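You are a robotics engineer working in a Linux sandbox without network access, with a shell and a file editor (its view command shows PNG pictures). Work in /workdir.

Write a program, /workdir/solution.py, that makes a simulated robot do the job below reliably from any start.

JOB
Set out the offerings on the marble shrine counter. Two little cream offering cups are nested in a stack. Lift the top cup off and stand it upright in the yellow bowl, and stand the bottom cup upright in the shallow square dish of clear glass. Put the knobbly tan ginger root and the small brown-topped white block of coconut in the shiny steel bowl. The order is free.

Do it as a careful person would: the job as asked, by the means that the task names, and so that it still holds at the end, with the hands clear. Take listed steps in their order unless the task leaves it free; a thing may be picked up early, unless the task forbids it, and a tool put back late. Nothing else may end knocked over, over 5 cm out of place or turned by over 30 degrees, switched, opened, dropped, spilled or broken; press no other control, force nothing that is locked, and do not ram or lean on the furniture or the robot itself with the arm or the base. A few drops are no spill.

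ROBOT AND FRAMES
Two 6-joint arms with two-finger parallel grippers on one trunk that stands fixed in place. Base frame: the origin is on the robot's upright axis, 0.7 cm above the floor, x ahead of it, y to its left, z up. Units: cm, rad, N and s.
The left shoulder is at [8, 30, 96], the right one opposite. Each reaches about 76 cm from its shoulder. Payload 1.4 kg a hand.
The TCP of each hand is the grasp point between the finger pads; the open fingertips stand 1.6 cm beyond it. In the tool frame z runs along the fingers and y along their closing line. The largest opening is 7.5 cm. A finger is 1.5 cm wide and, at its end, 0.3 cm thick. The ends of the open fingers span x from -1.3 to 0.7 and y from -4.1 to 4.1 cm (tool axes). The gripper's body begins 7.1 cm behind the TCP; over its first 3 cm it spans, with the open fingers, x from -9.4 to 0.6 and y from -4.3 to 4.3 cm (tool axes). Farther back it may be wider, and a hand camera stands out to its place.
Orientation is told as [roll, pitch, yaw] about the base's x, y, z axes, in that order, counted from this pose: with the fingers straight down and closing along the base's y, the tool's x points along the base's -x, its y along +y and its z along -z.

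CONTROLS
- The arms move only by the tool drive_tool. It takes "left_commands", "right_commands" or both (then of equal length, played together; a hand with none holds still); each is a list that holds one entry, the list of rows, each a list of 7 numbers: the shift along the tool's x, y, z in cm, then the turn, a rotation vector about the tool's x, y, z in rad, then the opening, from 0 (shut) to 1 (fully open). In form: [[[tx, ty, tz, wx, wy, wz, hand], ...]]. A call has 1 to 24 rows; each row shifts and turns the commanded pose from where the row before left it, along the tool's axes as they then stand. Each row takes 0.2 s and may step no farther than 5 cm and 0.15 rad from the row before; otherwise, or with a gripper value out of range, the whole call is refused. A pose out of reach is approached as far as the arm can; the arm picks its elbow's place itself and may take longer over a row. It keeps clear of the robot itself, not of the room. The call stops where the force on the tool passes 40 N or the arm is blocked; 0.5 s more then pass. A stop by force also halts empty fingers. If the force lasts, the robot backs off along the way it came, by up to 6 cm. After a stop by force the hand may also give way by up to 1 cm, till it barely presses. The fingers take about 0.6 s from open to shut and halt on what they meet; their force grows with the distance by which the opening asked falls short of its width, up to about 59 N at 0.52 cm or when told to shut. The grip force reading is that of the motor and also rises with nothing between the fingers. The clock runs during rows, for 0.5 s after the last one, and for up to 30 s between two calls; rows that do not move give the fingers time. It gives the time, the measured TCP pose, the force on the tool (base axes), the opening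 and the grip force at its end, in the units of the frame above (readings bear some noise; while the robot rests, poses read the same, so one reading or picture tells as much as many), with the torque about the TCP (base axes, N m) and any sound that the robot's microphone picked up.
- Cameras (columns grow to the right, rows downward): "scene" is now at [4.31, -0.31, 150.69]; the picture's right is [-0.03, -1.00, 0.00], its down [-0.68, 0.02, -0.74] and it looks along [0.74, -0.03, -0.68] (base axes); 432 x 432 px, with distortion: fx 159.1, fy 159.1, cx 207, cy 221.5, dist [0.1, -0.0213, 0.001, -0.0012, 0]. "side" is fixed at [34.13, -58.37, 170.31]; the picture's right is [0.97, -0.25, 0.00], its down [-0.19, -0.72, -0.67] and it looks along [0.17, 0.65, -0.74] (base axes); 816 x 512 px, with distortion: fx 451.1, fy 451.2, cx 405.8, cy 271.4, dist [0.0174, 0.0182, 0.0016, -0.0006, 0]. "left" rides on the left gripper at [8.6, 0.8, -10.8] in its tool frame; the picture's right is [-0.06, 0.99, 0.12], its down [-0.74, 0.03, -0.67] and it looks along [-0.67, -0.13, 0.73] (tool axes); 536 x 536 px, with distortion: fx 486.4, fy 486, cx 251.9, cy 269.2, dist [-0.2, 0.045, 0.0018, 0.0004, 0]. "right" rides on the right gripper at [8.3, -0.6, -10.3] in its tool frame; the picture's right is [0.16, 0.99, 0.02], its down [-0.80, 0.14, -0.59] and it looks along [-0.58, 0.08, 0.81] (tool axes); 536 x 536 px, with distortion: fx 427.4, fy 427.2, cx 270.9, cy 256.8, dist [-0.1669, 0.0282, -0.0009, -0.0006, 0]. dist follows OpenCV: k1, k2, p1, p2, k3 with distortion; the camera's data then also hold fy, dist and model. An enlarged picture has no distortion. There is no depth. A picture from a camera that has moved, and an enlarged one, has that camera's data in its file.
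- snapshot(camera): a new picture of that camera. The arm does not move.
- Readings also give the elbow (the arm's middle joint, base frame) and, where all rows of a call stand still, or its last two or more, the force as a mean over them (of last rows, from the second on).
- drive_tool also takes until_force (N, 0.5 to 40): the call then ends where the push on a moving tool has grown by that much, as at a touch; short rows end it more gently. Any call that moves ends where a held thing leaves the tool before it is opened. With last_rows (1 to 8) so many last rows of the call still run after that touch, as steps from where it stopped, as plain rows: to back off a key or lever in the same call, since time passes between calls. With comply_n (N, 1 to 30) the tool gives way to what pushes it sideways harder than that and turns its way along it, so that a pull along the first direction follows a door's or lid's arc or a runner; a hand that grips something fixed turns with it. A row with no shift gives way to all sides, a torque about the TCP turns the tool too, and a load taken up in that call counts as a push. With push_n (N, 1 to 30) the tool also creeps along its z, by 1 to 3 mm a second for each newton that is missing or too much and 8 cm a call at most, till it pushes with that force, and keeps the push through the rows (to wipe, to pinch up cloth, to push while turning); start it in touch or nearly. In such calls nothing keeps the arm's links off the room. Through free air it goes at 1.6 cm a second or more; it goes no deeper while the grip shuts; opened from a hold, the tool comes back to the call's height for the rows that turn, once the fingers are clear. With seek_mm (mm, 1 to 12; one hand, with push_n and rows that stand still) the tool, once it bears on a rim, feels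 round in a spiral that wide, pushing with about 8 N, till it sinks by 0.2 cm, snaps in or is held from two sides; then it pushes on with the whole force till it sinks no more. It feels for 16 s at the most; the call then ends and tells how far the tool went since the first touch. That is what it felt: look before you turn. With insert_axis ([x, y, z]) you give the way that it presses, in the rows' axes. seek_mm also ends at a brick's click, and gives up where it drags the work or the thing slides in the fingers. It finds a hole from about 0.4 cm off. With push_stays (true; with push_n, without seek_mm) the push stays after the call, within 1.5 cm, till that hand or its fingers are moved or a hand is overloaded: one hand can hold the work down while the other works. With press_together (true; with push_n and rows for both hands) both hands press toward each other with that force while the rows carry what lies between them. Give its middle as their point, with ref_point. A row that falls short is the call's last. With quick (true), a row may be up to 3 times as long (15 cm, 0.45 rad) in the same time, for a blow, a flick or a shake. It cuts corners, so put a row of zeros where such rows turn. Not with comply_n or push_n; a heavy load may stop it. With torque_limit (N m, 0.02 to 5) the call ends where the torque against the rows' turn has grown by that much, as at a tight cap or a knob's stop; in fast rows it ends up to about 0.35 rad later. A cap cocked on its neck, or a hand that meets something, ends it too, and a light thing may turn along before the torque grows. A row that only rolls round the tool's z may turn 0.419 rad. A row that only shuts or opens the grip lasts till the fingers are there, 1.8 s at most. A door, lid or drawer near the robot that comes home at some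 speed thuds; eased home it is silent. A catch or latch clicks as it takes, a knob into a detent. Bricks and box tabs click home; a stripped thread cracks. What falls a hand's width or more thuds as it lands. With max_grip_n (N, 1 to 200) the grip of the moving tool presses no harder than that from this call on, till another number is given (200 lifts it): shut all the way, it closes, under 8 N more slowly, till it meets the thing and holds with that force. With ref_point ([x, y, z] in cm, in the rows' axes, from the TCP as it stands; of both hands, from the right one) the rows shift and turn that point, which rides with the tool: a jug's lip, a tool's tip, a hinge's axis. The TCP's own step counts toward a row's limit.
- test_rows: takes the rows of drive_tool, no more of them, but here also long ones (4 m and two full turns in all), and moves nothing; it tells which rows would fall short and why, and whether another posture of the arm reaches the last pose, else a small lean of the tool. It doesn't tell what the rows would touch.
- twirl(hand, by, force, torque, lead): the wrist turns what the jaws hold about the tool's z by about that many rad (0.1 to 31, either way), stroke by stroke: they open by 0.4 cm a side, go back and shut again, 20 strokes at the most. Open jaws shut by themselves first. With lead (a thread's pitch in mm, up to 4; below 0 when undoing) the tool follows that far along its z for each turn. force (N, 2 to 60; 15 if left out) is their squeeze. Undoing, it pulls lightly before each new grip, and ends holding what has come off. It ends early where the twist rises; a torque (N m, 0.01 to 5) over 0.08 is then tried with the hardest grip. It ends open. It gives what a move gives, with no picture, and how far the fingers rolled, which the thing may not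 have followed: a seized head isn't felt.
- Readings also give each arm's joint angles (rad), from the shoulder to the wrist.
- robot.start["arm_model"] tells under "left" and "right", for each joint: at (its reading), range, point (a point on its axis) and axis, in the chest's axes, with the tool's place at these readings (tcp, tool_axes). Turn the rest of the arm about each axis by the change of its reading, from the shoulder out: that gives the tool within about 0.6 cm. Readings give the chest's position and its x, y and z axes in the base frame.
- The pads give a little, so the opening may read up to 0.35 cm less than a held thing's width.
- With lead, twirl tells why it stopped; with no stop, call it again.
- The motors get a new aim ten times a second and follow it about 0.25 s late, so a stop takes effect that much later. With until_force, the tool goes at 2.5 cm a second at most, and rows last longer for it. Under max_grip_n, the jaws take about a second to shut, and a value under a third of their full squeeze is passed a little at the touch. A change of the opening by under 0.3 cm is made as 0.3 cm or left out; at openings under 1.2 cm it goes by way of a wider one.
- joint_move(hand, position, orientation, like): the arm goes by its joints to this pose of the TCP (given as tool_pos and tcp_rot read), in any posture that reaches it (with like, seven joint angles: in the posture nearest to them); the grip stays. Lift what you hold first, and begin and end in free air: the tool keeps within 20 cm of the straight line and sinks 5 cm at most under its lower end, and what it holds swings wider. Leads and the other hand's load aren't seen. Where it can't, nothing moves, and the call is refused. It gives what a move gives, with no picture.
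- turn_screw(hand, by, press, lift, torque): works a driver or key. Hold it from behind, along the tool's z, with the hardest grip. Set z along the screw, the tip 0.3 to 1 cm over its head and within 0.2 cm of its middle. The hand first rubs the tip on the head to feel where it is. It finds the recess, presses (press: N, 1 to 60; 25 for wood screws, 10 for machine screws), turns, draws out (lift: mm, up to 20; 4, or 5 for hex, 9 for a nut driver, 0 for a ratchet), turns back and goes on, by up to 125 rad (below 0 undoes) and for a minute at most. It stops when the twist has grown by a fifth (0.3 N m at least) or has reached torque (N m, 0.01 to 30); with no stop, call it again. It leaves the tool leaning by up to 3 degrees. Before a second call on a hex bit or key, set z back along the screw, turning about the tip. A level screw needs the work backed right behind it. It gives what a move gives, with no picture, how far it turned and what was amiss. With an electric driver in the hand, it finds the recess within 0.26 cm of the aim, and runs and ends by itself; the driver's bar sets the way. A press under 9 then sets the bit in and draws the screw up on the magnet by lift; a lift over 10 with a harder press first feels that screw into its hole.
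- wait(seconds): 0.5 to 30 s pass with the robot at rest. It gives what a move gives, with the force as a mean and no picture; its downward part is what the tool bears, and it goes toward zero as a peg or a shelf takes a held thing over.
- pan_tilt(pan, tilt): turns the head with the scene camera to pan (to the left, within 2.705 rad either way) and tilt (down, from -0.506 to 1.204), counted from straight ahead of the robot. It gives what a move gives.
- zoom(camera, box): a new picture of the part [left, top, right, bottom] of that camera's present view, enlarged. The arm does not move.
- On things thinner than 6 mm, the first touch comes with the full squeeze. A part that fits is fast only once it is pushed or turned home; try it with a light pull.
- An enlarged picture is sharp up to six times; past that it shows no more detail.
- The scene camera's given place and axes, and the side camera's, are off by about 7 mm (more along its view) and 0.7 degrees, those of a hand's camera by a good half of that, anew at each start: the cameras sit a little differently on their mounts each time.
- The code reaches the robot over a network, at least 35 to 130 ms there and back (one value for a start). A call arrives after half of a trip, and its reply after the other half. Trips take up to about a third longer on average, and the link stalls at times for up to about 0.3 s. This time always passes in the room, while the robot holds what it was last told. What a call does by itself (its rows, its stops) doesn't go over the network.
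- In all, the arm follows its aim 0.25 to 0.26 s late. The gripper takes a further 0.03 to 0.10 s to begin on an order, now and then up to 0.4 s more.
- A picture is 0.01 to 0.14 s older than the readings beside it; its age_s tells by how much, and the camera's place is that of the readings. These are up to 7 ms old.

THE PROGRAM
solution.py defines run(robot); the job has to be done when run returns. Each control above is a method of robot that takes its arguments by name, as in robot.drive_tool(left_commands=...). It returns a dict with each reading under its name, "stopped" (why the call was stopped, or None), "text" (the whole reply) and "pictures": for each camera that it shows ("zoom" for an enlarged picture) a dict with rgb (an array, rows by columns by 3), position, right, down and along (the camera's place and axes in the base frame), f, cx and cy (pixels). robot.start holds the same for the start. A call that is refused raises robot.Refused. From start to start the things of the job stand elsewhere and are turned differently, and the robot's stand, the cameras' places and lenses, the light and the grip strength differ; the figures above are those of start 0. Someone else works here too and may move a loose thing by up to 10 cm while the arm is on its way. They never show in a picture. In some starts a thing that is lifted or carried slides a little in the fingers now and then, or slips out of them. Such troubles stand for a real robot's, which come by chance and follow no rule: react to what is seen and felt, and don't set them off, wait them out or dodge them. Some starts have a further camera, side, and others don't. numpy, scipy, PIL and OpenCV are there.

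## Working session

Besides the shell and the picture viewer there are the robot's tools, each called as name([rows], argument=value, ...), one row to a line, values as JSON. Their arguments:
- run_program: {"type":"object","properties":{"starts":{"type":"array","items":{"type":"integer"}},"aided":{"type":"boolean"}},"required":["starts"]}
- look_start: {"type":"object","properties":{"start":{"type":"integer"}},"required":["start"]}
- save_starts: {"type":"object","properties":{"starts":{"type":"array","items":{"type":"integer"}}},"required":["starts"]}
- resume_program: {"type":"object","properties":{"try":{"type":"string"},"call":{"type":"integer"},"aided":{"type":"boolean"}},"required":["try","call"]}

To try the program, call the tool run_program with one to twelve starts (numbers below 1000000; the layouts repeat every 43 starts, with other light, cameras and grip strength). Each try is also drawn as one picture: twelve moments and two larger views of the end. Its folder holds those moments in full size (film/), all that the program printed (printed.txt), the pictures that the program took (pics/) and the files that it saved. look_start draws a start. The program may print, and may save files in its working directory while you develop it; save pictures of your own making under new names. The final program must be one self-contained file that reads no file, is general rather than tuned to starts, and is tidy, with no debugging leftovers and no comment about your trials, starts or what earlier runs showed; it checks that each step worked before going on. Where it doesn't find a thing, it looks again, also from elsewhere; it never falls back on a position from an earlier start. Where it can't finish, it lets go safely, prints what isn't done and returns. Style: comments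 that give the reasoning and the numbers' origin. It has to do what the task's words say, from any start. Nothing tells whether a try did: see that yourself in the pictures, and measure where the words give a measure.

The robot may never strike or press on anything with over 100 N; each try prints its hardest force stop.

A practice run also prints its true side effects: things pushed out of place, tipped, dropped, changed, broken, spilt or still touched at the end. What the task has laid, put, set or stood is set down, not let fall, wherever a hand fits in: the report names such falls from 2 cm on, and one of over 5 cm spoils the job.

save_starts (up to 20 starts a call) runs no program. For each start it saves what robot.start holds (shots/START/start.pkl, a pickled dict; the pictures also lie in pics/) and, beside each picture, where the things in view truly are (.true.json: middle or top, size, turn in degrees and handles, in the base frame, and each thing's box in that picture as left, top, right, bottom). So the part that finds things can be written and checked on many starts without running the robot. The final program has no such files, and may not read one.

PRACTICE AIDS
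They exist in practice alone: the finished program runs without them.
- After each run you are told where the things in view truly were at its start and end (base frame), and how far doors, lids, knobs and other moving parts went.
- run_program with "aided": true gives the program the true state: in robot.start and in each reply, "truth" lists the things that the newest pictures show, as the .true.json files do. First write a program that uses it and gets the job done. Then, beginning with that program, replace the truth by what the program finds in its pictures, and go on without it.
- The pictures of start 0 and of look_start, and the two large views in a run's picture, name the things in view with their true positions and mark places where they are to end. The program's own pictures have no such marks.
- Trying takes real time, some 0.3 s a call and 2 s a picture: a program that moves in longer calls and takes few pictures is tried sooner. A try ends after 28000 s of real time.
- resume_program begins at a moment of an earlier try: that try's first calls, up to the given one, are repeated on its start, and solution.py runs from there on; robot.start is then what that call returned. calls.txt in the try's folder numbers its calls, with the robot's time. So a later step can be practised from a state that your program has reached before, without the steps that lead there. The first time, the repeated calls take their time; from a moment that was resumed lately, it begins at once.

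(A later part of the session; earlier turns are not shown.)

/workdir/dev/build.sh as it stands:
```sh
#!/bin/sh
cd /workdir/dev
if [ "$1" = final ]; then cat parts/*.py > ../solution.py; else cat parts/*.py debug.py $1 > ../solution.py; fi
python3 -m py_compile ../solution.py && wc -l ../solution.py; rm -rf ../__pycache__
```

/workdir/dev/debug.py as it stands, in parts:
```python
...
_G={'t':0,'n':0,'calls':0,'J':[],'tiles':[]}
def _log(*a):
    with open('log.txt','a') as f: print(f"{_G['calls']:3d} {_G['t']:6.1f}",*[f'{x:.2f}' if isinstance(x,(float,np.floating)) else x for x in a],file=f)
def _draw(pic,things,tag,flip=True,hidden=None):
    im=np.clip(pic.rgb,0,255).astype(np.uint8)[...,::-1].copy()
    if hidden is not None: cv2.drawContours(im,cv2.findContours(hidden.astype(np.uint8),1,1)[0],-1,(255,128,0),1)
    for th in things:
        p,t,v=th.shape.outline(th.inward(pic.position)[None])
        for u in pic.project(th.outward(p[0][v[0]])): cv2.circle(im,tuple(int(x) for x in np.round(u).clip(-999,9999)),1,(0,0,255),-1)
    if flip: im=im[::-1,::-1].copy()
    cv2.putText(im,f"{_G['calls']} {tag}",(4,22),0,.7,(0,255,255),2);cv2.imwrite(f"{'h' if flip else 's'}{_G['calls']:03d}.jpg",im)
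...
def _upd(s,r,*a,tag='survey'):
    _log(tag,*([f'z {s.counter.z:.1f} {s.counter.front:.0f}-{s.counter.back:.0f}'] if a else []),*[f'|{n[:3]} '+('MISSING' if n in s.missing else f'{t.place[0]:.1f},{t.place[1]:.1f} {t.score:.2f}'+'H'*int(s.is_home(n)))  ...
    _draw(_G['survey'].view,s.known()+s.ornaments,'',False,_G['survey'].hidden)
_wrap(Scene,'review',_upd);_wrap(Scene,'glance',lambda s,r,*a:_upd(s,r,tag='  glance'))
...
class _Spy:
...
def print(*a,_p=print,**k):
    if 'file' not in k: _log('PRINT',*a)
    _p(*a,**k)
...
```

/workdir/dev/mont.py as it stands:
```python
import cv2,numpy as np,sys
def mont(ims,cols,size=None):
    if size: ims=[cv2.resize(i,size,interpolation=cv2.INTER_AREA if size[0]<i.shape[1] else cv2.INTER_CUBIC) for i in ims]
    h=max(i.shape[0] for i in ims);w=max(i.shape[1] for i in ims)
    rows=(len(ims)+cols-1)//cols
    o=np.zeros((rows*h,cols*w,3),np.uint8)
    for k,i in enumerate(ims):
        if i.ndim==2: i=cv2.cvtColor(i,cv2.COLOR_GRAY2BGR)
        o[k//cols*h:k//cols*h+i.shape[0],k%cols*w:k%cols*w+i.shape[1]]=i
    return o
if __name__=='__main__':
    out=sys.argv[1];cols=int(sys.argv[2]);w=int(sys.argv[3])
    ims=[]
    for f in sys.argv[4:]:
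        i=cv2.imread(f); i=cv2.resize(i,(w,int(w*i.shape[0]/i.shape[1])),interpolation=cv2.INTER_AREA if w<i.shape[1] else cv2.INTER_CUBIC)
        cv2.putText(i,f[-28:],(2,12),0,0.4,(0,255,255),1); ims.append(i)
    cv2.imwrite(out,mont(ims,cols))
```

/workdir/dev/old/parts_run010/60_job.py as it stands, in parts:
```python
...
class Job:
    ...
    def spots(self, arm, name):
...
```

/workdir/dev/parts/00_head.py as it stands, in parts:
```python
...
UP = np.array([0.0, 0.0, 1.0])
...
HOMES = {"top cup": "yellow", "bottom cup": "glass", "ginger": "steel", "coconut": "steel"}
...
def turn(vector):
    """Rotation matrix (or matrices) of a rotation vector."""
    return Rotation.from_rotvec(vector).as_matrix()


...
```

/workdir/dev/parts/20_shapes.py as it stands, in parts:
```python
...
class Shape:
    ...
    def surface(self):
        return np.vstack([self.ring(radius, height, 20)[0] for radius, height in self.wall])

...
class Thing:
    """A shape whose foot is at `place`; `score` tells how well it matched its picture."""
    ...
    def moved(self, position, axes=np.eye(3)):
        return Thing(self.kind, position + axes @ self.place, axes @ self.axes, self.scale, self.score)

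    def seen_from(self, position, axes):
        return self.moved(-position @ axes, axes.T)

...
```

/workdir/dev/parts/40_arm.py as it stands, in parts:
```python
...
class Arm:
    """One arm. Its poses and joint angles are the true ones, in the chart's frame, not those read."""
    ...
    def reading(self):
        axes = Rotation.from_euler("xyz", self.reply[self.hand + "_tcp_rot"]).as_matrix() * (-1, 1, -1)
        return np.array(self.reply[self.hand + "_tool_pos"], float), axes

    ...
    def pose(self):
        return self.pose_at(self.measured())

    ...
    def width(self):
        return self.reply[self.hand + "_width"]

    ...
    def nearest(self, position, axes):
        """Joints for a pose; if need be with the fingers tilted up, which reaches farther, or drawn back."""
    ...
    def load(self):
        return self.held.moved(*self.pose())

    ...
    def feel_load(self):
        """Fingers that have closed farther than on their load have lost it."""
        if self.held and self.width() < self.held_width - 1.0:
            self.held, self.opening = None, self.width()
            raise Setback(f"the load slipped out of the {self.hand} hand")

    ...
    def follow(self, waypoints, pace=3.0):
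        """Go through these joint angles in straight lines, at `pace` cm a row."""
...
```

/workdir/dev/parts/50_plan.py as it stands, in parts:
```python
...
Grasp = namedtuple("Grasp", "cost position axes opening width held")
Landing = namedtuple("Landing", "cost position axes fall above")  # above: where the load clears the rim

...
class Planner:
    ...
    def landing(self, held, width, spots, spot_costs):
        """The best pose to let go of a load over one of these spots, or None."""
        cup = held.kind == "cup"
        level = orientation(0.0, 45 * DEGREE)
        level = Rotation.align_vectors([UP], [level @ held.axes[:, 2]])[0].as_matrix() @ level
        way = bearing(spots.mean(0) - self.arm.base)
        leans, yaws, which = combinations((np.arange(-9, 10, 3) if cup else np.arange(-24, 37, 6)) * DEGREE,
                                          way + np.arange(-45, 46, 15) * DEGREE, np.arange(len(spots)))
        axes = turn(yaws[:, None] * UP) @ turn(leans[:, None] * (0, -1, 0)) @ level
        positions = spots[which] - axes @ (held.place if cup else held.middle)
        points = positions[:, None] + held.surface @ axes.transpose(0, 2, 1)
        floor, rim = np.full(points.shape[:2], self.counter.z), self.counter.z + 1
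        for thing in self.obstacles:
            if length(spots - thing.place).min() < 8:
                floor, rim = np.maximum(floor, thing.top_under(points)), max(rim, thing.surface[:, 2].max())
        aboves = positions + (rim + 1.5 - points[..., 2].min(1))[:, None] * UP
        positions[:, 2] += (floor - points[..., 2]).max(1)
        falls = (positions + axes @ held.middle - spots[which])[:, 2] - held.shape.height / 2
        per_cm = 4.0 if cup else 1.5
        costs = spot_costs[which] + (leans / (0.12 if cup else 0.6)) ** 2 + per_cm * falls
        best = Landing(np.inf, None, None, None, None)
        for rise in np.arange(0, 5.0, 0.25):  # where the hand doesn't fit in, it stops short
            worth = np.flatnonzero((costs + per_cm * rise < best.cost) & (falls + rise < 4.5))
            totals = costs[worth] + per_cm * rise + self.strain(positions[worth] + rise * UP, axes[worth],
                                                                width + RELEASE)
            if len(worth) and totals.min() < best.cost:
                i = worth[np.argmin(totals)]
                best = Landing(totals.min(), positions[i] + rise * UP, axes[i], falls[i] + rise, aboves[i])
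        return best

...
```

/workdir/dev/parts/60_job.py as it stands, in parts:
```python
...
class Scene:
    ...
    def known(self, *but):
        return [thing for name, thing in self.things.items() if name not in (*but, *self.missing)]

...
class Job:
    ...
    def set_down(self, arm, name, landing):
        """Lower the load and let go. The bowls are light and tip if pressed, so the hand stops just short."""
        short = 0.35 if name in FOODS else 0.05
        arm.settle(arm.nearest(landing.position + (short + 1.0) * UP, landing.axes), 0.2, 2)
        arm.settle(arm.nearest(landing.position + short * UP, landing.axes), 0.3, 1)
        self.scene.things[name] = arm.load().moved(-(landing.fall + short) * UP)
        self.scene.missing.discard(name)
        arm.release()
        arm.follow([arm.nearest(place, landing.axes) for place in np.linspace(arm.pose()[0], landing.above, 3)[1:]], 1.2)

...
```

run_program(starts=[8,11,58,44,46,86,57,59], aided=true)

```text
start 8: the program ran to its end; ended at 295 s after 211 calls; force stops 0; side effects: fresh ginger root was let fall 4 cm into its place; picture: runs/013_start8/film.png
truly, at the start (base frame, cm): offering cup middle [59.7, -17.1, 98.5], turned 175.0 degrees; yellow dish middle [59.4, -30.8, 98.6], turned -16.0 degrees; offering cup middle [59.7, -17.1, 97.3], turned 175.0 degrees; glass ashtray middle [56.9, -50.1, 96.8], turned 167.0 degrees; fresh ginger root middle [57.8, 9.7, 96.6], turned 2.0 degrees; weighing bowl middle [76.8, -8.0, 98.3], turned -120.0 degrees; dried coconut piece middle [61.6, 25.3, 96.3], turned 4.0 degrees; incense bowl middle [70.1, 38.8, 100.1], turned 124.0 degrees
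truly, at the end (base frame, cm): offering cup middle [59.2, -30.9, 97.7], turned 160.0 degrees; yellow dish middle [59.4, -30.8, 98.6], turned -16.0 degrees; offering cup middle [56.8, -50.4, 98.2], turned 136.0 degrees; glass ashtray middle [56.9, -50.1, 96.8], turned 167.0 degrees; fresh ginger root middle [77.6, -9.9, 97.3], turned 33.0 degrees; weighing bowl middle [76.6, -7.9, 98.3], turned -121.0 degrees; dried coconut piece middle [58.9, -3.4, 96.3], turned -33.0 degrees
Moving the coconut: the coconut is no longer where it was.
Moving the coconut: the coconut is no longer where it was.
Moving the coconut: the coconut is no longer where it was.
Moving the coconut: the coconut is no longer where it was.
Moving the coconut: the coconut is no longer where it was.
Not done: the coconut isn't seen in the steel bowl.

start 11: the program ran to its end; ended at 195 s after 144 calls; force stops 0; side effects: fresh ginger root was let fall 3 cm into its place; picture: runs/013_start11/film.png
truly, at the start (base frame, cm): offering cup middle [62.1, 1.3, 98.3], turned 176.0 degrees; yellow dish middle [73.9, -6.5, 98.4], turned -37.0 degrees; offering cup middle [62.1, 1.3, 97.1], turned 176.0 degrees; glass ashtray middle [63.5, -27.3, 96.6], turned -23.0 degrees; fresh ginger root middle [66.7, 35.8, 96.4], turned 118.0 degrees; weighing bowl middle [68.9, 14.9, 98.1], turned 90.0 degrees; dried coconut piece middle [61.2, 43.9, 96.1], turned 61.0 degrees; pagoda ornament middle [75.0, -47.0, 114.1], turned -141.0 degrees; incense bowl middle [70.9, 56.4, 99.9], turned -154.0 degrees; pagoda ornament middle [80.7, -23.2, 110.7], turned -174.0 degrees; pagoda ornament middle [82.4, 35.9, 106.9], turned -161.0 degrees
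truly, at the end (base frame, cm): offering cup middle [73.0, -6.8, 97.5], turned 165.0 degrees; yellow dish middle [73.9, -6.5, 98.4], turned -37.0 degrees; offering cup middle [63.2, -27.1, 98.0], turned 148.0 degrees; glass ashtray middle [63.5, -27.3, 96.6], turned -23.0 degrees; fresh ginger root middle [69.3, 14.1, 96.8], turned 106.0 degrees; weighing bowl middle [68.9, 15.0, 98.1], turned 90.0 degrees; dried coconut piece middle [69.6, 17.1, 97.5], turned -21.0 degrees

start 58: the program ran to its end; ended at 173 s after 127 calls; force stops 0; side effects: none; picture: runs/013_start58/film.png
truly, at the start (base frame, cm): offering cup middle [31.3, -57.2, 98.0], turned 128.0 degrees; yellow dish middle [36.5, -66.3, 98.1], turned 21.0 degrees; offering cup middle [31.3, -57.2, 96.8], turned 128.0 degrees; glass ashtray middle [9.0, -82.6, 96.4], turned 5.0 degrees; fresh ginger root middle [52.4, -42.8, 96.1], turned 146.0 degrees; weighing bowl middle [48.8, -54.1, 97.8], turned 116.0 degrees; dried coconut piece middle [62.1, -46.0, 95.8], turned 126.0 degrees; pagoda ornament middle [28.7, -81.8, 110.4], turned 153.0 degrees
truly, at the end (base frame, cm): offering cup middle [36.8, -66.6, 97.2], turned 110.0 degrees; yellow dish middle [36.5, -66.3, 98.1], turned 21.0 degrees; offering cup middle [9.0, -82.8, 97.8], turned 91.0 degrees; glass ashtray middle [9.0, -82.6, 96.4], turned 5.0 degrees; fresh ginger root middle [48.7, -55.3, 96.5], turned 86.0 degrees; weighing bowl middle [48.8, -54.3, 97.8], turned 117.0 degrees; dried coconut piece middle [50.7, -53.5, 97.4], turned -156.0 degrees

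start 44: the program ran to its end; ended at 172 s after 127 calls; force stops 0; side effects: none; picture: runs/013_start44/film.png
truly, at the start (base frame, cm): offering cup middle [46.5, -0.7, 98.3], turned 174.0 degrees; yellow dish middle [43.0, -13.4, 98.3], turned 143.0 degrees; offering cup middle [46.5, -0.7, 97.1], turned 174.0 degrees; glass ashtray middle [49.1, -34.7, 96.5], turned -109.0 degrees; fresh ginger root middle [60.2, 27.3, 96.4], turned -120.0 degrees; weighing bowl middle [55.7, 10.6, 98.1], turned -8.0 degrees; dried coconut piece middle [51.1, 29.1, 96.1], turned 101.0 degrees; offering vase middle [42.5, -72.1, 103.6], turned 168.0 degrees; pagoda ornament middle [57.6, -50.5, 114.5], turned 155.0 degrees; incense bowl middle [58.3, 54.0, 99.8], turned -157.0 degrees; pagoda ornament middle [68.5, 39.4, 107.1], turned 139.0 degrees; pagoda ornament middle [61.2, -22.3, 111.4], turned 145.0 degrees
truly, at the end (base frame, cm): offering cup middle [42.9, -13.2, 97.5], turned 161.0 degrees; yellow dish middle [43.0, -13.4, 98.3], turned 143.0 degrees; offering cup middle [49.1, -34.8, 97.9], turned 137.0 degrees; glass ashtray middle [49.1, -34.7, 96.5], turned -109.0 degrees; fresh ginger root middle [55.9, 10.2, 96.8], turned 113.0 degrees; weighing bowl middle [55.9, 10.4, 98.1], turned -9.0 degrees; dried coconut piece middle [54.8, 8.6, 97.8], turned 56.0 degrees; pagoda ornament middle [61.2, -22.3, 111.4], turned 145.0 degrees

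start 46: the program ran to its end; ended at 163 s after 122 calls; force stops 0; side effects: offering cup tipped; offering cup was dropped, not set down; offering cup was let fall 8 cm into its place; fresh ginger root was let fall 3 cm into its place; picture: runs/013_start46/film.png
truly, at the start (base frame, cm): offering cup middle [54.7, -7.7, 98.7], turned 174.0 degrees; yellow dish middle [70.0, -16.8, 98.8], turned -178.0 degrees; offering cup middle [54.7, -7.7, 97.6], turned 174.0 degrees; glass ashtray middle [55.9, -40.5, 97.1], turned 48.0 degrees; fresh ginger root middle [65.2, 19.7, 96.9], turned 154.0 degrees; weighing bowl middle [71.5, 2.4, 98.5], turned -32.0 degrees; dried coconut piece middle [54.5, 26.9, 96.6], turned -176.0 degrees; incense bowl middle [64.4, 48.0, 100.3], turned 135.0 degrees; pagoda ornament middle [78.3, 22.2, 107.0], turned -180.0 degrees; pagoda ornament middle [72.3, -34.8, 111.7], turned -150.0 degrees
truly, at the end (base frame, cm): offering cup middle [53.0, -13.6, 97.6], turned -137.0 degrees; yellow dish middle [70.0, -16.8, 98.8], turned -178.0 degrees; offering cup middle [56.3, -41.0, 98.5], turned 132.0 degrees; glass ashtray middle [55.9, -40.5, 97.1], turned 48.0 degrees; fresh ginger root middle [71.3, 2.3, 97.3], turned 151.0 degrees; weighing bowl middle [71.3, 2.5, 98.5], turned -33.0 degrees; dried coconut piece middle [68.9, 3.2, 98.5], turned 162.0 degrees
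Moving the top cup: the load slipped out of the right hand.
Not done: the top cup isn't seen in the yellow bowl.

start 86: the program ran to its end; ended at 176 s after 128 calls; force stops 0; side effects: none; picture: runs/013_start86/film.png
truly, at the start (base frame, cm): offering cup middle [56.4, -3.5, 97.3], turned -174.0 degrees; yellow dish middle [67.2, -5.9, 97.4], turned 78.0 degrees; offering cup middle [56.4, -3.5, 96.1], turned -174.0 degrees; glass ashtray middle [56.4, -30.9, 95.7], turned 178.0 degrees; fresh ginger root middle [56.5, 27.2, 95.4], turned -103.0 degrees; weighing bowl middle [66.1, 13.5, 97.1], turned -99.0 degrees; dried coconut piece middle [59.4, 41.8, 95.1], turned -78.0 degrees; incense bowl middle [55.7, 54.6, 98.9], turned -175.0 degrees; pagoda ornament middle [68.6, 36.5, 105.8], turned -175.0 degrees; pagoda ornament middle [77.7, -25.8, 109.8], turned -127.0 degrees
truly, at the end (base frame, cm): offering cup middle [67.6, -5.8, 96.5], turned 165.0 degrees; yellow dish middle [67.0, -6.2, 97.4], turned 77.0 degrees; offering cup middle [56.2, -31.1, 97.0], turned 153.0 degrees; glass ashtray middle [56.4, -30.9, 95.7], turned 178.0 degrees; fresh ginger root middle [65.4, 12.6, 95.8], turned 139.0 degrees; weighing bowl middle [66.1, 13.4, 97.1], turned -98.0 degrees; dried coconut piece middle [66.9, 10.7, 97.1], turned -171.0 degrees

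start 57: the program ran to its end; ended at 184 s after 137 calls; force stops 0; side effects: none; picture: runs/013_start57/film.png
truly, at the start (base frame, cm): offering cup middle [56.3, -2.1, 97.5], turned 176.0 degrees; yellow dish middle [71.9, -4.5, 97.6], turned 76.0 degrees; offering cup middle [56.3, -2.1, 96.3], turned 176.0 degrees; glass ashtray middle [57.3, -27.1, 95.7], turned -53.0 degrees; fresh ginger root middle [60.6, 22.9, 95.6], turned 90.0 degrees; weighing bowl middle [54.7, 8.9, 97.3], turned 172.0 degrees; dried coconut piece middle [59.1, 31.5, 95.3], turned -54.0 degrees; pagoda ornament middle [73.6, 36.0, 105.6], turned 133.0 degrees; incense bowl middle [65.6, 53.0, 99.0], turned 133.0 degrees
truly, at the end (base frame, cm): offering cup middle [71.8, -4.5, 96.7], turned 167.0 degrees; yellow dish middle [71.8, -4.6, 97.6], turned 76.0 degrees; offering cup middle [56.8, -27.3, 97.2], turned 154.0 degrees; glass ashtray middle [57.3, -27.1, 95.7], turned -53.0 degrees; fresh ginger root middle [55.2, 10.1, 96.0], turned 161.0 degrees; weighing bowl middle [54.8, 8.9, 97.3], turned 172.0 degrees; dried coconut piece middle [55.7, 7.8, 96.8], turned -90.0 degrees
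Moving the bottom cup: the bottom cup is no longer where it was.

start 59: the program ran to its end; ended at 173 s after 122 calls; force stops 0; side effects: fresh ginger root was let fall 3 cm into its place; picture: runs/013_start59/film.png
truly, at the start (base frame, cm): offering cup middle [59.3, -8.9, 97.0], turned 177.0 degrees; yellow dish middle [59.3, -21.7, 97.1], turned -94.0 degrees; offering cup middle [59.3, -8.9, 95.8], turned 177.0 degrees; glass ashtray middle [55.6, -41.8, 95.3], turned 64.0 degrees; fresh ginger root middle [56.6, 16.1, 95.1], turned 82.0 degrees; weighing bowl middle [75.8, 10.7, 96.8], turned -40.0 degrees; dried coconut piece middle [63.5, 36.1, 94.8], turned 144.0 degrees; incense bowl middle [68.0, 48.5, 98.5], turned 170.0 degrees; pagoda ornament middle [72.9, -32.2, 109.4], turned 179.0 degrees; pagoda ornament middle [78.5, 32.3, 106.4], turned 131.0 degrees
truly, at the end (base frame, cm): offering cup middle [59.2, -21.8, 96.2], turned 162.0 degrees; yellow dish middle [59.3, -21.7, 97.1], turned -94.0 degrees; offering cup middle [55.3, -41.9, 96.7], turned 140.0 degrees; glass ashtray middle [55.6, -41.8, 95.3], turned 64.0 degrees; fresh ginger root middle [77.3, 11.4, 95.5], turned 95.0 degrees; weighing bowl middle [75.6, 10.8, 96.8], turned -40.0 degrees; dried coconut piece middle [74.5, 10.2, 95.2], turned 127.0 degrees
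```

```bash
cd /workdir/runs/013_start46; awk '$1<=42' log.txt | cut -c1-190; python3 ../../dev/mont.py ../../dev/m.png 4 450 $(ls h0[12]*.jpg h030.jpg 2>/dev/null| tail -4); cd ../013_start8;  awk '$1>=140 && $1<=185' log.txt | cut -c1-190
```

```text
  8    9.6 survey z 96.4 47-85 |yel 69.4,-17.3 0.80 |ste 70.9,1.9 0.69 |gla 55.6,-41.1 0.58 |gin 64.8,19.4 0.95 |coc 53.9,26.3 0.72 |top 54.2,-8.2 0.68 5.8s
  8    9.6 transfer left stack reach 60 none 0.1s
  8    9.6 transfer right stack reach 51 2.12 grasp 0.10 yaw 24 tilt 58 4.70 0.3s
 10   21.1   look r reg [-2.37 -0.9   0.76] [-3.48  0.86  1.6 ]
 10   21.1   confirm top cup 0.70 [-0.09 -0.04  0.04]
 11   21.1   glance |yel 69.4,-17.3 0.80 |ste 70.9,1.9 0.63 |gla 55.6,-41.1 0.58 |gin 64.8,19.4 0.96 |coc 53.9,26.3 0.72 |top 54.1,-8.2 0.70 0.4s
 11   21.1 transfer right stack reach 51 3.77 grasp 0.12 yaw 24 tilt 60 4.70 0.2s
 13   24.5   look r reg [-2.31 -0.93  0.64] [-3.47  0.97  1.5 ]
 13   24.5   confirm top cup 0.67 [ 0.03  0.05 -0.01]
 15   27.2   settle [0.02 0.06 0.05] trim [ 0  4  4 -8 -6  3] F [-2.7, -0.9, -0.4]
 16   27.2   look r reg [-2.25 -0.97  0.66] [-3.45  0.92  1.48]
 16   27.2   confirm top cup 0.59 [ 0.1   0.06 -0.03]
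 17   29.5   grip 0.00 -> 4.55 28.50
 20   31.9   settle [-0.07 -0.   -0.17] trim [ -2  -8  -5 -15  -3   1] F [3.9, 1.4, -0.4]
 22   35.5    part 0.53 [-0.14 -0.04  0.1 ]
 22   35.5    part 0.18 [-0.46 -0.21 -0.32]
 24   37.4   look r reg [-2.09 -1.05  0.69] [-3.21  0.86  1.58] held [ 1.61 -0.05  1.7 ] lean 0 0.76
 24   37.4   landing 3.35 yaw 11 tilt 60 fall 0.49 0.0s
 25   40.7 STOPPED stopped in row 6 (right hand): the held thing left the tool; the commanded pose is now the measured one
 25   40.7 PRINT Moving the top cup: the load slipped out of the right hand.
 32   45.8 survey |yel 69.4,-17.3 0.80 |ste 70.9,1.9 0.70 |gla 55.6,-41.1 0.58 |gin 64.7,19.4 0.99 |coc 53.9,26.3 0.73 |top MISSING |bot 54.2,-8.3 0.70 1.7s
 32   45.8 transfer left cup reach 60 none 0.2s
 32   45.8 transfer right cup reach 51 -0.02 grasp 0.00 yaw 24 tilt 40 4.70 0.1s
 34   52.1   look r reg [-2.36 -0.88  0.79] [-3.42  0.86  1.63]
 34   52.1   confirm bottom cup 0.57 [-0.21 -0.06  0.09]
 35   52.1   glance |yel 69.4,-17.3 0.80 |ste 70.9,1.9 0.66 |gla 55.6,-41.1 0.58 |gin 64.8,19.4 0.94 |coc 53.9,26.3 0.73 |top MISSING |bot 54.0,-8.4 0.57 0.4s
 35   52.1 transfer right cup reach 51 -0.02 grasp 0.00 yaw 24 tilt 40 4.70 0.1s
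 37   55.3   look r reg [-2.38 -0.92  0.69] [-3.47  0.87  1.6 ]
 37   55.3   confirm bottom cup 0.65 [ 0.04 -0.    0.06]
 39   58.0   settle [ 0.08  0.04 -0.06] trim [ 0 -3 -4 -2  1 -1] F [6.7, 2.8, 1.9]
 40   58.0   look r reg [-2.39 -0.9   0.72] [-3.48  0.58  1.54]
 40   58.0   confirm bottom cup 0.54 [0.07 0.06 0.05]
 41   60.2   grip 0.00 -> 4.55 26.10
143  188.3 survey |yel 58.7,-29.9 0.78 |ste 75.8,-7.0 0.67 |gla 56.7,-49.4 0.54 |gin 73.9,-7.8 0.63H |coc 58.5,-2.8 0.61 |top 58.1,-29.8 0.84H |bot 56.0,-49.3 0.61H 4.6s
143  188.3 transfer left coconut reach 60 none 0.2s
143  188.3 transfer right coconut reach 57 9.95 grasp 2.05 yaw -29 tilt 66 2.85 0.9s
145  199.6   look r reg [-1.97  1.49 -0.  ] [-2.15 -1.61 -2.44]
145  199.6   confirm coconut 0.61 [ 0.13 -0.13 -0.06]
146  199.6   glance |yel 58.7,-29.9 0.78 |ste 75.8,-7.0 0.67 |gla 56.7,-49.4 0.54 |gin 73.9,-7.8 0.63H |coc 58.6,-2.9 0.61 |top 58.1,-29.8 0.84H |bot 56.0,-49.3 0.61H 0.2s
146  199.6 transfer right coconut reach 57 9.77 grasp 1.94 yaw -29 tilt 66 2.85 1.0s
148  203.7   look r reg [-1.75  1.55 -0.17] [-2.73 -1.58 -2.95]
148  203.7   confirm coconut 0.46 [ 0.21 -0.12  0.03]
150  206.1   settle [-0.02  0.11 -0.05] trim [-3 -5  6  3  0 -8] F [-0.1, 2.2, -0.9]
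151  206.1   look r NOREG [-1.75  1.55 -0.2 ] [-2.73 -1.58 -2.95]
151  206.1   confirm coconut 0.30 [ 0.02 -0.   -0.13]
151  206.1 PRINT Moving the coconut: the coconut is no longer where it was.
158  213.6 survey |yel 58.7,-29.9 0.78 |ste 75.8,-7.1 0.67 |gla 56.7,-49.4 0.54 |gin 73.9,-7.8 0.63H |coc 58.5,-2.8 0.62 |top 58.1,-29.8 0.84H |bot 56.0,-49.3 0.62H 4.3s
158  213.6 transfer left coconut reach 60 none 0.2s
158  213.6 transfer right coconut reach 57 9.77 grasp 2.03 yaw -33 tilt 70 2.85 1.0s
161  225.6   look r reg [-1.92  1.53  0.  ] [-2.02 -1.64 -2.39]
161  225.6   confirm coconut 0.63 [ 0.19 -0.13 -0.06]
162  225.6   glance |yel 58.7,-29.9 0.78 |ste 76.0,-7.0 0.61 |gla 56.7,-49.4 0.54 |gin 73.9,-7.8 0.63H |coc 58.7,-2.9 0.63 |top 58.1,-29.8 0.84H |bot 56.0,-49.3 0.62H 0.3s
162  225.6 transfer right coconut reach 57 9.77 grasp 1.91 yaw -29 tilt 66 2.85 0.9s
164  229.6   look r NOREG [-1.92  1.53  0.06] [-2.02 -1.64 -2.39]
164  229.6   confirm coconut 0.46 [ 0.06 -0.4   0.14]
167  233.0   settle [-0.06 -0.02 -0.12] trim [ -8 -23  34 -15   3 -13] F [-3.8, -3.0, -0.8]
168  233.0   look r NOREG [-1.92  1.53 -0.08] [-2.02 -1.64 -2.39]
168  233.0   confirm coconut 0.30 [ 0.01  0.01 -0.04]
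168  233.0 PRINT Moving the coconut: the coconut is no longer where it was.
175  240.2 survey |yel 58.7,-29.9 0.77 |ste 75.8,-7.0 0.67 |gla 56.7,-49.4 0.54 |gin 73.9,-7.8 0.63H |coc 58.5,-2.8 0.61 |top 58.1,-29.8 0.84H |bot 56.0,-49.3 0.61H 4.7s
175  240.2 transfer left coconut reach 60 none 0.2s
175  240.2 transfer right coconut reach 57 9.86 grasp 2.02 yaw -29 tilt 66 2.85 0.9s
177  251.7   look r reg [-1.94  1.52 -0.01] [-2.08 -1.67 -2.4 ]
177  251.7   confirm coconut 0.60 [ 0.09 -0.11 -0.03]
178  251.7   glance |yel 58.7,-29.9 0.77 |ste 75.8,-7.0 0.67 |gla 56.7,-49.4 0.54 |gin 73.9,-7.8 0.63H |coc 58.6,-2.9 0.60 |top 58.1,-29.8 0.84H |bot 56.0,-49.3 0.61H 0.2s
178  251.7 transfer right coconut reach 57 9.73 grasp 1.94 yaw -29 tilt 66 2.85 0.9s
180  255.8   look r NOREG [-1.94  1.52  0.02] [-2.08 -1.67 -2.4 ]
180  255.8   confirm coconut 0.43 [-0.04 -0.33  0.16]
```

View /workdir/dev/m.png

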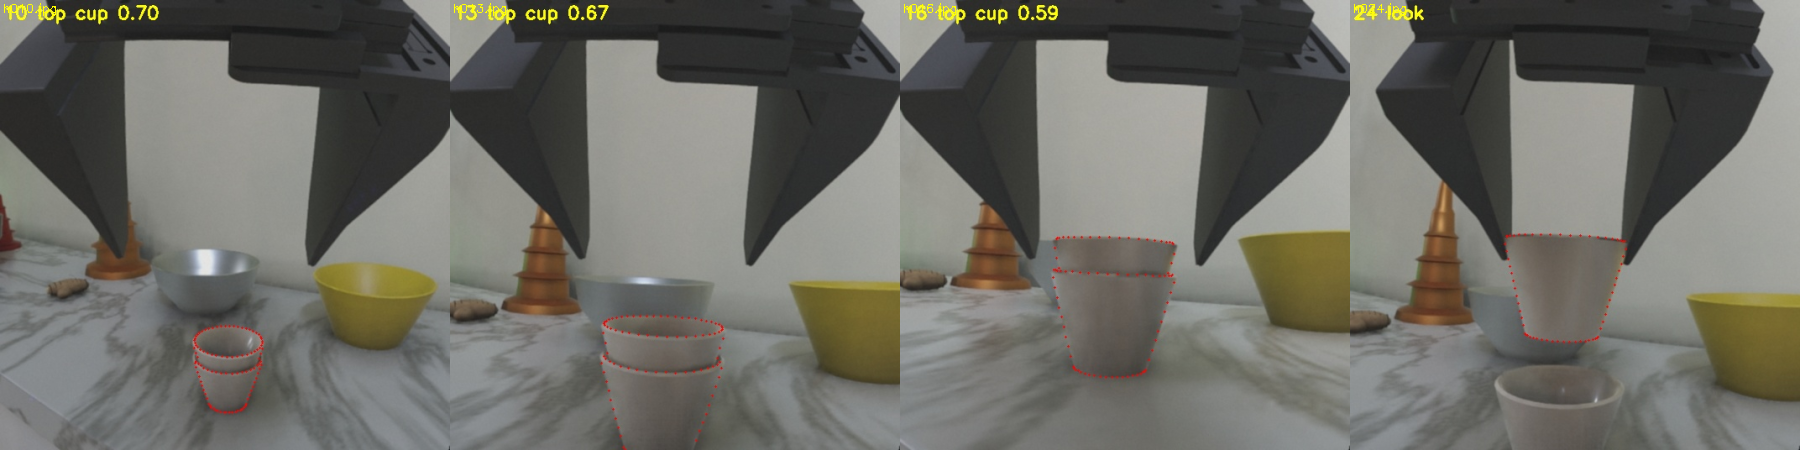

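```bash
cd /workdir/dev; cat > x2.py <<'E'

class _Done(Exception): pass
def _wave(self,arm,name):
    p,R=arm.pose()
    def rel():
        cups=[t for t in arm.reply['truth'] if t['name']=='offering cup']
        t=max(cups,key=lambda t:t['centre'][2]);q,A=arm.reading()
        return np.array(t['centre'])-q,t
    for i in range(24):
        try:
            arm.follow([arm.nearest(p+np.array([2,-9,4]),turn([0,.2,0])@R),arm.nearest(p+UP,R)])
        except Setback as s:
            _log('WAVE drop',i,*rel());print('drop at',i);break
        r,t=rel();_log('WAVE',i,r,arm.width(),*([t] if i==0 else [t.get('size'),t.get('turn')]))
    raise _Done
Job.bring_home=_wave
_run2=_run
def _run(r):
    try: _run2(r)
    except _Done: pass
E
sh build.sh x2.py
```

```text
1538 ../solution.py
```

run_program(starts=[3,46,89,132,14,30], aided=true)

```text
start 3: the program ran to its end; ended at 90 s after 48 calls; force stops 0; side effects: offering cup is still touched; picture: runs/014_start3/film.png
truly, at the start (base frame, cm): offering cup middle [54.7, -7.7, 98.7], turned 174.0 degrees; yellow dish middle [70.0, -16.8, 98.8], turned -178.0 degrees; offering cup middle [54.7, -7.7, 97.6], turned 174.0 degrees; glass ashtray middle [55.9, -40.5, 97.1], turned 48.0 degrees; fresh ginger root middle [65.2, 19.7, 96.9], turned 154.0 degrees; weighing bowl middle [71.5, 2.4, 98.5], turned -32.0 degrees; dried coconut piece middle [54.5, 26.9, 96.6], turned -176.0 degrees; incense bowl middle [64.4, 48.0, 100.3], turned 135.0 degrees; pagoda ornament middle [78.3, 22.2, 107.0], turned -180.0 degrees; pagoda ornament middle [72.3, -34.8, 111.7], turned -150.0 degrees
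truly, at the end (base frame, cm): offering cup middle [55.3, -7.8, 103.8], turned 170.0 degrees; yellow dish middle [70.0, -16.8, 98.8], turned -178.0 degrees; offering cup middle [54.6, -7.7, 97.6], turned 173.0 degrees; glass ashtray middle [55.9, -40.5, 97.1], turned 48.0 degrees; fresh ginger root middle [65.2, 19.7, 96.9], turned 154.0 degrees; weighing bowl middle [71.5, 2.4, 98.5], turned -32.0 degrees; dried coconut piece middle [54.5, 26.9, 96.6], turned -176.0 degrees; pagoda ornament middle [72.3, -34.8, 111.7], turned -150.0 degrees; pagoda ornament middle [78.3, 22.2, 107.0], turned -180.0 degrees

start 46: the program ran to its end; ended at 92 s after 48 calls; force stops 0; side effects: offering cup is still touched; picture: runs/014_start46/film.png
truly, at the start (base frame, cm): offering cup middle [54.7, -7.7, 98.7], turned 174.0 degrees; yellow dish middle [70.0, -16.8, 98.8], turned -178.0 degrees; offering cup middle [54.7, -7.7, 97.6], turned 174.0 degrees; glass ashtray middle [55.9, -40.5, 97.1], turned 48.0 degrees; fresh ginger root middle [65.2, 19.7, 96.9], turned 154.0 degrees; weighing bowl middle [71.5, 2.4, 98.5], turned -32.0 degrees; dried coconut piece middle [54.5, 26.9, 96.6], turned -176.0 degrees; incense bowl middle [64.4, 48.0, 100.3], turned 135.0 degrees; pagoda ornament middle [78.3, 22.2, 107.0], turned -180.0 degrees; pagoda ornament middle [72.3, -34.8, 111.7], turned -150.0 degrees
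truly, at the end (base frame, cm): offering cup middle [55.4, -7.8, 103.5], turned 173.0 degrees; yellow dish middle [70.0, -16.8, 98.8], turned -178.0 degrees; offering cup middle [54.7, -7.8, 97.6], turned 174.0 degrees; glass ashtray middle [55.9, -40.5, 97.1], turned 48.0 degrees; fresh ginger root middle [65.2, 19.7, 96.9], turned 154.0 degrees; weighing bowl middle [71.5, 2.4, 98.5], turned -32.0 degrees; dried coconut piece middle [54.5, 26.9, 96.6], turned -176.0 degrees; pagoda ornament middle [72.3, -34.8, 111.7], turned -150.0 degrees; pagoda ornament middle [78.3, 22.2, 107.0], turned -180.0 degrees

start 89: the program ran to its end; ended at 92 s after 48 calls; force stops 0; side effects: offering cup is still touched; picture: runs/014_start89/film.png
truly, at the start (base frame, cm): offering cup middle [54.7, -7.7, 98.7], turned 174.0 degrees; yellow dish middle [70.0, -16.8, 98.8], turned -178.0 degrees; offering cup middle [54.7, -7.7, 97.6], turned 174.0 degrees; glass ashtray middle [55.9, -40.5, 97.1], turned 48.0 degrees; fresh ginger root middle [65.2, 19.7, 96.9], turned 154.0 degrees; weighing bowl middle [71.5, 2.4, 98.5], turned -32.0 degrees; dried coconut piece middle [54.5, 26.9, 96.6], turned -176.0 degrees; incense bowl middle [64.4, 48.0, 100.3], turned 135.0 degrees; pagoda ornament middle [78.3, 22.2, 107.0], turned -180.0 degrees; pagoda ornament middle [72.3, -34.8, 111.7], turned -150.0 degrees
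truly, at the end (base frame, cm): offering cup middle [54.8, -7.2, 104.0], turned 174.0 degrees; yellow dish middle [70.0, -16.8, 98.8], turned -178.0 degrees; offering cup middle [54.6, -7.6, 97.6], turned 173.0 degrees; glass ashtray middle [55.9, -40.5, 97.1], turned 48.0 degrees; fresh ginger root middle [65.2, 19.7, 96.9], turned 154.0 degrees; weighing bowl middle [71.5, 2.4, 98.5], turned -32.0 degrees; dried coconut piece middle [54.5, 26.9, 96.6], turned -176.0 degrees; pagoda ornament middle [72.3, -34.8, 111.7], turned -150.0 degrees; pagoda ornament middle [78.3, 22.2, 107.0], turned -180.0 degrees

start 132: the program ran to its end; ended at 93 s after 51 calls; force stops 0; side effects: offering cup is still touched; picture: runs/014_start132/film.png
truly, at the start (base frame, cm): offering cup middle [54.7, -7.7, 98.7], turned 174.0 degrees; yellow dish middle [70.0, -16.8, 98.8], turned -178.0 degrees; offering cup middle [54.7, -7.7, 97.6], turned 174.0 degrees; glass ashtray middle [55.9, -40.5, 97.1], turned 48.0 degrees; fresh ginger root middle [65.2, 19.7, 96.9], turned 154.0 degrees; weighing bowl middle [71.5, 2.4, 98.5], turned -32.0 degrees; dried coconut piece middle [54.5, 26.9, 96.6], turned -176.0 degrees; incense bowl middle [64.4, 48.0, 100.3], turned 135.0 degrees; pagoda ornament middle [78.3, 22.2, 107.0], turned -180.0 degrees; pagoda ornament middle [72.3, -34.8, 111.7], turned -150.0 degrees
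truly, at the end (base frame, cm): offering cup middle [55.5, -7.8, 104.2], turned 173.0 degrees; yellow dish middle [70.0, -16.8, 98.8], turned -178.0 degrees; offering cup middle [54.7, -7.7, 97.6], turned 174.0 degrees; glass ashtray middle [55.9, -40.5, 97.1], turned 48.0 degrees; fresh ginger root middle [65.2, 19.7, 96.9], turned 154.0 degrees; weighing bowl middle [71.5, 2.4, 98.5], turned -32.0 degrees; dried coconut piece middle [54.5, 26.9, 96.6], turned -176.0 degrees; pagoda ornament middle [72.3, -34.8, 111.7], turned -150.0 degrees; pagoda ornament middle [78.3, 22.2, 107.0], turned -180.0 degrees

start 14: the program ran to its end; ended at 90 s after 49 calls; force stops 0; side effects: offering cup is still touched; picture: runs/014_start14/film.png
truly, at the start (base frame, cm): offering cup middle [56.3, -2.1, 97.5], turned 176.0 degrees; yellow dish middle [71.9, -4.5, 97.6], turned 76.0 degrees; offering cup middle [56.3, -2.1, 96.3], turned 176.0 degrees; glass ashtray middle [57.3, -27.1, 95.7], turned -53.0 degrees; fresh ginger root middle [60.6, 22.9, 95.6], turned 90.0 degrees; weighing bowl middle [54.7, 8.9, 97.3], turned 172.0 degrees; dried coconut piece middle [59.1, 31.5, 95.3], turned -54.0 degrees; pagoda ornament middle [73.6, 36.0, 105.6], turned 133.0 degrees; incense bowl middle [65.6, 53.0, 99.0], turned 133.0 degrees
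truly, at the end (base frame, cm): offering cup middle [56.4, -1.8, 103.2], turned 176.0 degrees; yellow dish middle [71.9, -4.5, 97.6], turned 76.0 degrees; offering cup middle [56.1, -2.1, 96.3], turned 176.0 degrees; glass ashtray middle [57.3, -27.1, 95.7], turned -53.0 degrees; fresh ginger root middle [60.6, 22.9, 95.6], turned 90.0 degrees; weighing bowl middle [54.7, 8.9, 97.3], turned 172.0 degrees; dried coconut piece middle [59.1, 31.5, 95.3], turned -54.0 degrees; pagoda ornament middle [73.3, -19.6, 110.7], turned -176.0 degrees; pagoda ornament middle [73.6, 36.0, 105.6], turned 133.0 degrees

start 30: the program ran to its end; ended at 98 s after 53 calls; force stops 0; side effects: offering cup is still touched; picture: runs/014_start30/film.png
truly, at the start (base frame, cm): offering cup middle [56.6, -9.3, 97.2], turned 175.0 degrees; yellow dish middle [54.1, -28.7, 97.2], turned -20.0 degrees; offering cup middle [56.6, -9.3, 96.0], turned 175.0 degrees; glass ashtray middle [54.0, -42.9, 95.4], turned 84.0 degrees; fresh ginger root middle [53.7, 20.0, 95.3], turned -174.0 degrees; weighing bowl middle [71.2, 5.0, 97.0], turned -85.0 degrees; dried coconut piece middle [63.5, 25.0, 95.0], turned 2.0 degrees; incense bowl middle [65.5, 47.9, 98.7], turned 146.0 degrees; pagoda ornament middle [77.2, 30.4, 105.7], turned -178.0 degrees; pagoda ornament middle [68.2, -32.4, 108.4], turned -155.0 degrees
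truly, at the end (base frame, cm): offering cup middle [56.7, -8.9, 103.4], turned 166.0 degrees; yellow dish middle [54.1, -28.7, 97.2], turned -20.0 degrees; offering cup middle [56.5, -9.4, 96.0], turned 175.0 degrees; glass ashtray middle [54.0, -42.9, 95.4], turned 84.0 degrees; fresh ginger root middle [53.7, 20.0, 95.3], turned -174.0 degrees; weighing bowl middle [71.2, 5.0, 97.0], turned -85.0 degrees; dried coconut piece middle [63.5, 25.0, 95.0], turned 2.0 degrees; pagoda ornament middle [68.2, -32.4, 108.4], turned -155.0 degrees
```

```bash
cd /workdir/runs; grep -h "WAVE 0" 014_start3/log.txt | cut -c1-400; for d in 014_*; do echo $d; grep WAVE $d/log.txt | sed -E 's/.*WAVE ([0-9]+) \[([^]]*)\].*/\2/' | awk '{x=x sprintf("%.1f ",$1); z=z sprintf("%.1f ",$3)} END {print " x",x; print " z",z}'; done
```

```text
 25   39.2 WAVE 0 [-0.13  0.51 -1.85] 4.50 {'name': 'offering cup', 'centre': [55.4, -7.7, 103.2], 'size': [4.8, 4.6, 3.6], 'yaw': 173.0, 'tilt': 2, 'foot_top_z': [101.4, 105.1]}
014_start132
 x -0.2 -0.2 -0.2 -0.2 -0.2 -0.2 -0.2 -0.2 -0.2 -0.2 -0.3 -0.2 -0.2 -0.2 -0.2 -0.2 -0.2 -0.3 -0.2 -0.2 -0.3 -0.2 -0.2 -0.2 
 z -1.0 -0.9 -0.9 -1.0 -1.0 -0.9 -0.9 -0.9 -0.9 -1.0 -1.0 -1.0 -0.9 -0.9 -0.9 -0.9 -0.9 -1.0 -1.0 -0.9 -1.0 -1.0 -1.0 -1.0 
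014_start14
 x 1.1 1.1 1.2 1.1 1.2 1.1 1.2 1.1 1.2 1.2 1.1 1.1 1.1 1.1 1.2 1.1 1.1 1.2 1.2 1.2 1.1 1.1 1.2 1.2 
 z -4.4 -4.3 -4.3 -4.3 -4.3 -4.3 -4.3 -4.3 -4.4 -4.4 -4.3 -4.4 -4.3 -4.4 -4.3 -4.3 -4.3 -4.3 -4.4 -4.3 -4.4 -4.3 -4.3 -4.3 
014_start3
 x -0.1 -0.2 -0.0 -0.1 -0.1 -0.1 0.1 0.1 0.1 0.0 0.1 0.2 0.2 0.2 0.2 0.2 0.2 0.2 0.2 0.2 0.3 0.2 0.2 0.2 
 z -1.9 -1.7 -1.9 -1.8 -1.8 -1.9 -1.8 -1.8 -1.8 -1.8 -1.9 -1.9 -1.8 -1.8 -1.9 -1.9 -1.9 -1.8 -1.9 -1.9 -1.9 -1.8 -1.9 -1.8 
014_start30
 x 0.7 0.7 0.7 0.7 0.7 0.7 0.6 0.6 0.7 0.9 0.9 0.8 0.9 0.8 0.9 0.9 0.9 0.9 1.0 1.0 0.9 0.9 0.9 0.9 
 z -2.1 -2.2 -2.2 -2.2 -2.2 -2.2 -2.1 -2.1 -2.2 -2.2 -2.4 -2.3 -2.4 -2.3 -2.4 -2.3 -2.3 -2.2 -2.3 -2.3 -2.3 -2.3 -2.4 -2.2 
014_start46
 x -0.3 -0.3 -0.3 -0.3 -0.4 -0.3 -0.3 -0.3 -0.4 -0.3 -0.4 -0.4 -0.4 -0.3 -0.3 -0.4 -0.4 -0.3 -0.4 -0.4 -0.4 -0.3 -0.4 -0.3 
 z -1.3 -1.3 -1.4 -1.3 -1.3 -1.4 -1.3 -1.3 -1.3 -1.3 -1.3 -1.3 -1.3 -1.3 -1.3 -1.3 -1.3 -1.3 -1.2 -1.4 -1.3 -1.3 -1.3 -1.4 
014_start89
 x -0.3 -0.3 -0.3 -0.3 -0.3 -0.3 -0.3 -0.3 -0.4 -0.4 -0.3 -0.3 -0.3 -0.3 -0.3 -0.3 -0.3 -0.4 -0.3 -0.4 -0.3 -0.4 -0.3 -0.4 
 z -1.1 -1.1 -1.1 -1.0 -1.1 -1.0 -1.1 -1.0 -1.1 -1.1 -1.0 -1.1 -1.1 -1.1 -1.0 -1.1 -1.0 -1.1 -1.1 -1.1 -1.0 -1.0 -1.0 -1.0 
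```

```bash
cd /workdir/dev; cat > x3.py <<'E'

# development only: open the fingers in mid-carry, once for each thing
_DROP={'left':set(HOMES),'name':None,'open':None,'count':0}
_rng=np.random.default_rng()
_bh=Job.bring_home
def _bring(self,arm,name):
    if name in _DROP['left']:
        _DROP['left'].discard(name);_DROP['name']=name;_DROP['count']=int(_rng.integers(2,_DROP.get('most',11)))
    try: return _bh(self,arm,name)
    finally: _DROP['name']=None
Job.bring_home=_bring
_dr=Arm.drive
def _drive(self,steps):
    if _DROP['name'] and self.held:
        if _DROP['count']<len(steps):
            k=_DROP['count'];steps=(steps+[steps[-1]]*3)[:k+3];_DROP['open']=min((self.width()+1.5)/7.5,1)
            name=_DROP['name'];_DROP['name']=None
            _dr(self,steps);_log('INJECT',name,'height',self.load().surface[:,2].min())
            self.held_width=99;self.feel_load()
        _DROP['count']-=len(steps)
    _dr(self,steps)
Arm.drive=_drive
_ga=_Spy.__getattr__
def _ga2(s,n):
    g=_ga(s,n)
    if n!='drive_tool' or _DROP['open'] is None: return g
    def h(**k):
        rows=(k.get('left_commands') or k.get('right_commands'))[0]
        for r in rows[-3:]: r[6]=_DROP['open']
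        _DROP['open']=None
        return g(**k)
    return h
_Spy.__getattr__=_ga2
E
python3 - <<'E'
def sub(f,a,b):
    s=open(f).read(); assert s.count(a)==1,(f,a,s.count(a)); open(f,'w').write(s.replace(a,b))
sub('debug.py','''    _draw(_G['survey'].view,s.known()''','''    if tag=='survey' and _G['truth']: _log('  truth',*[f"|{n[:4]} {t['centre'][0]},{t['centre'][1]} y{t['yaw']:.0f} t{t.get('tilt',0)}" for n,t in _G['truth'].items()])
    _draw(_G['survey'].view,s.known()''')
sub('parts/20_shapes.py','''    def seen_from(self''','''    def levelled(self, z):
        """The thing as it comes to stand if it is let go over the height z."""
        upright = Rotation.align_vectors([UP], [self.axes[:, 2]])[0].as_matrix() @ self.axes
        return Thing(self.kind, [*self.middle[:2], z], upright, self.scale, self.score)

    def seen_from(self''')
sub('parts/60_job.py','arm.load().moved(-(landing.fall + short) * UP)','arm.load().levelled(landing.spot[2])')
sub('parts/50_plan.py','"cost position axes fall above")','"cost position axes fall spot above")')
sub('parts/50_plan.py','Landing(np.inf, None, None, None, None)','Landing(np.inf, None, None, None, None, None)')
sub('parts/50_plan.py','falls[i] + rise, aboves[i])','falls[i] + rise, spots[which[i]], aboves[i])')
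E
sh build.sh x3.py
```

```text
1557 ../solution.py
```

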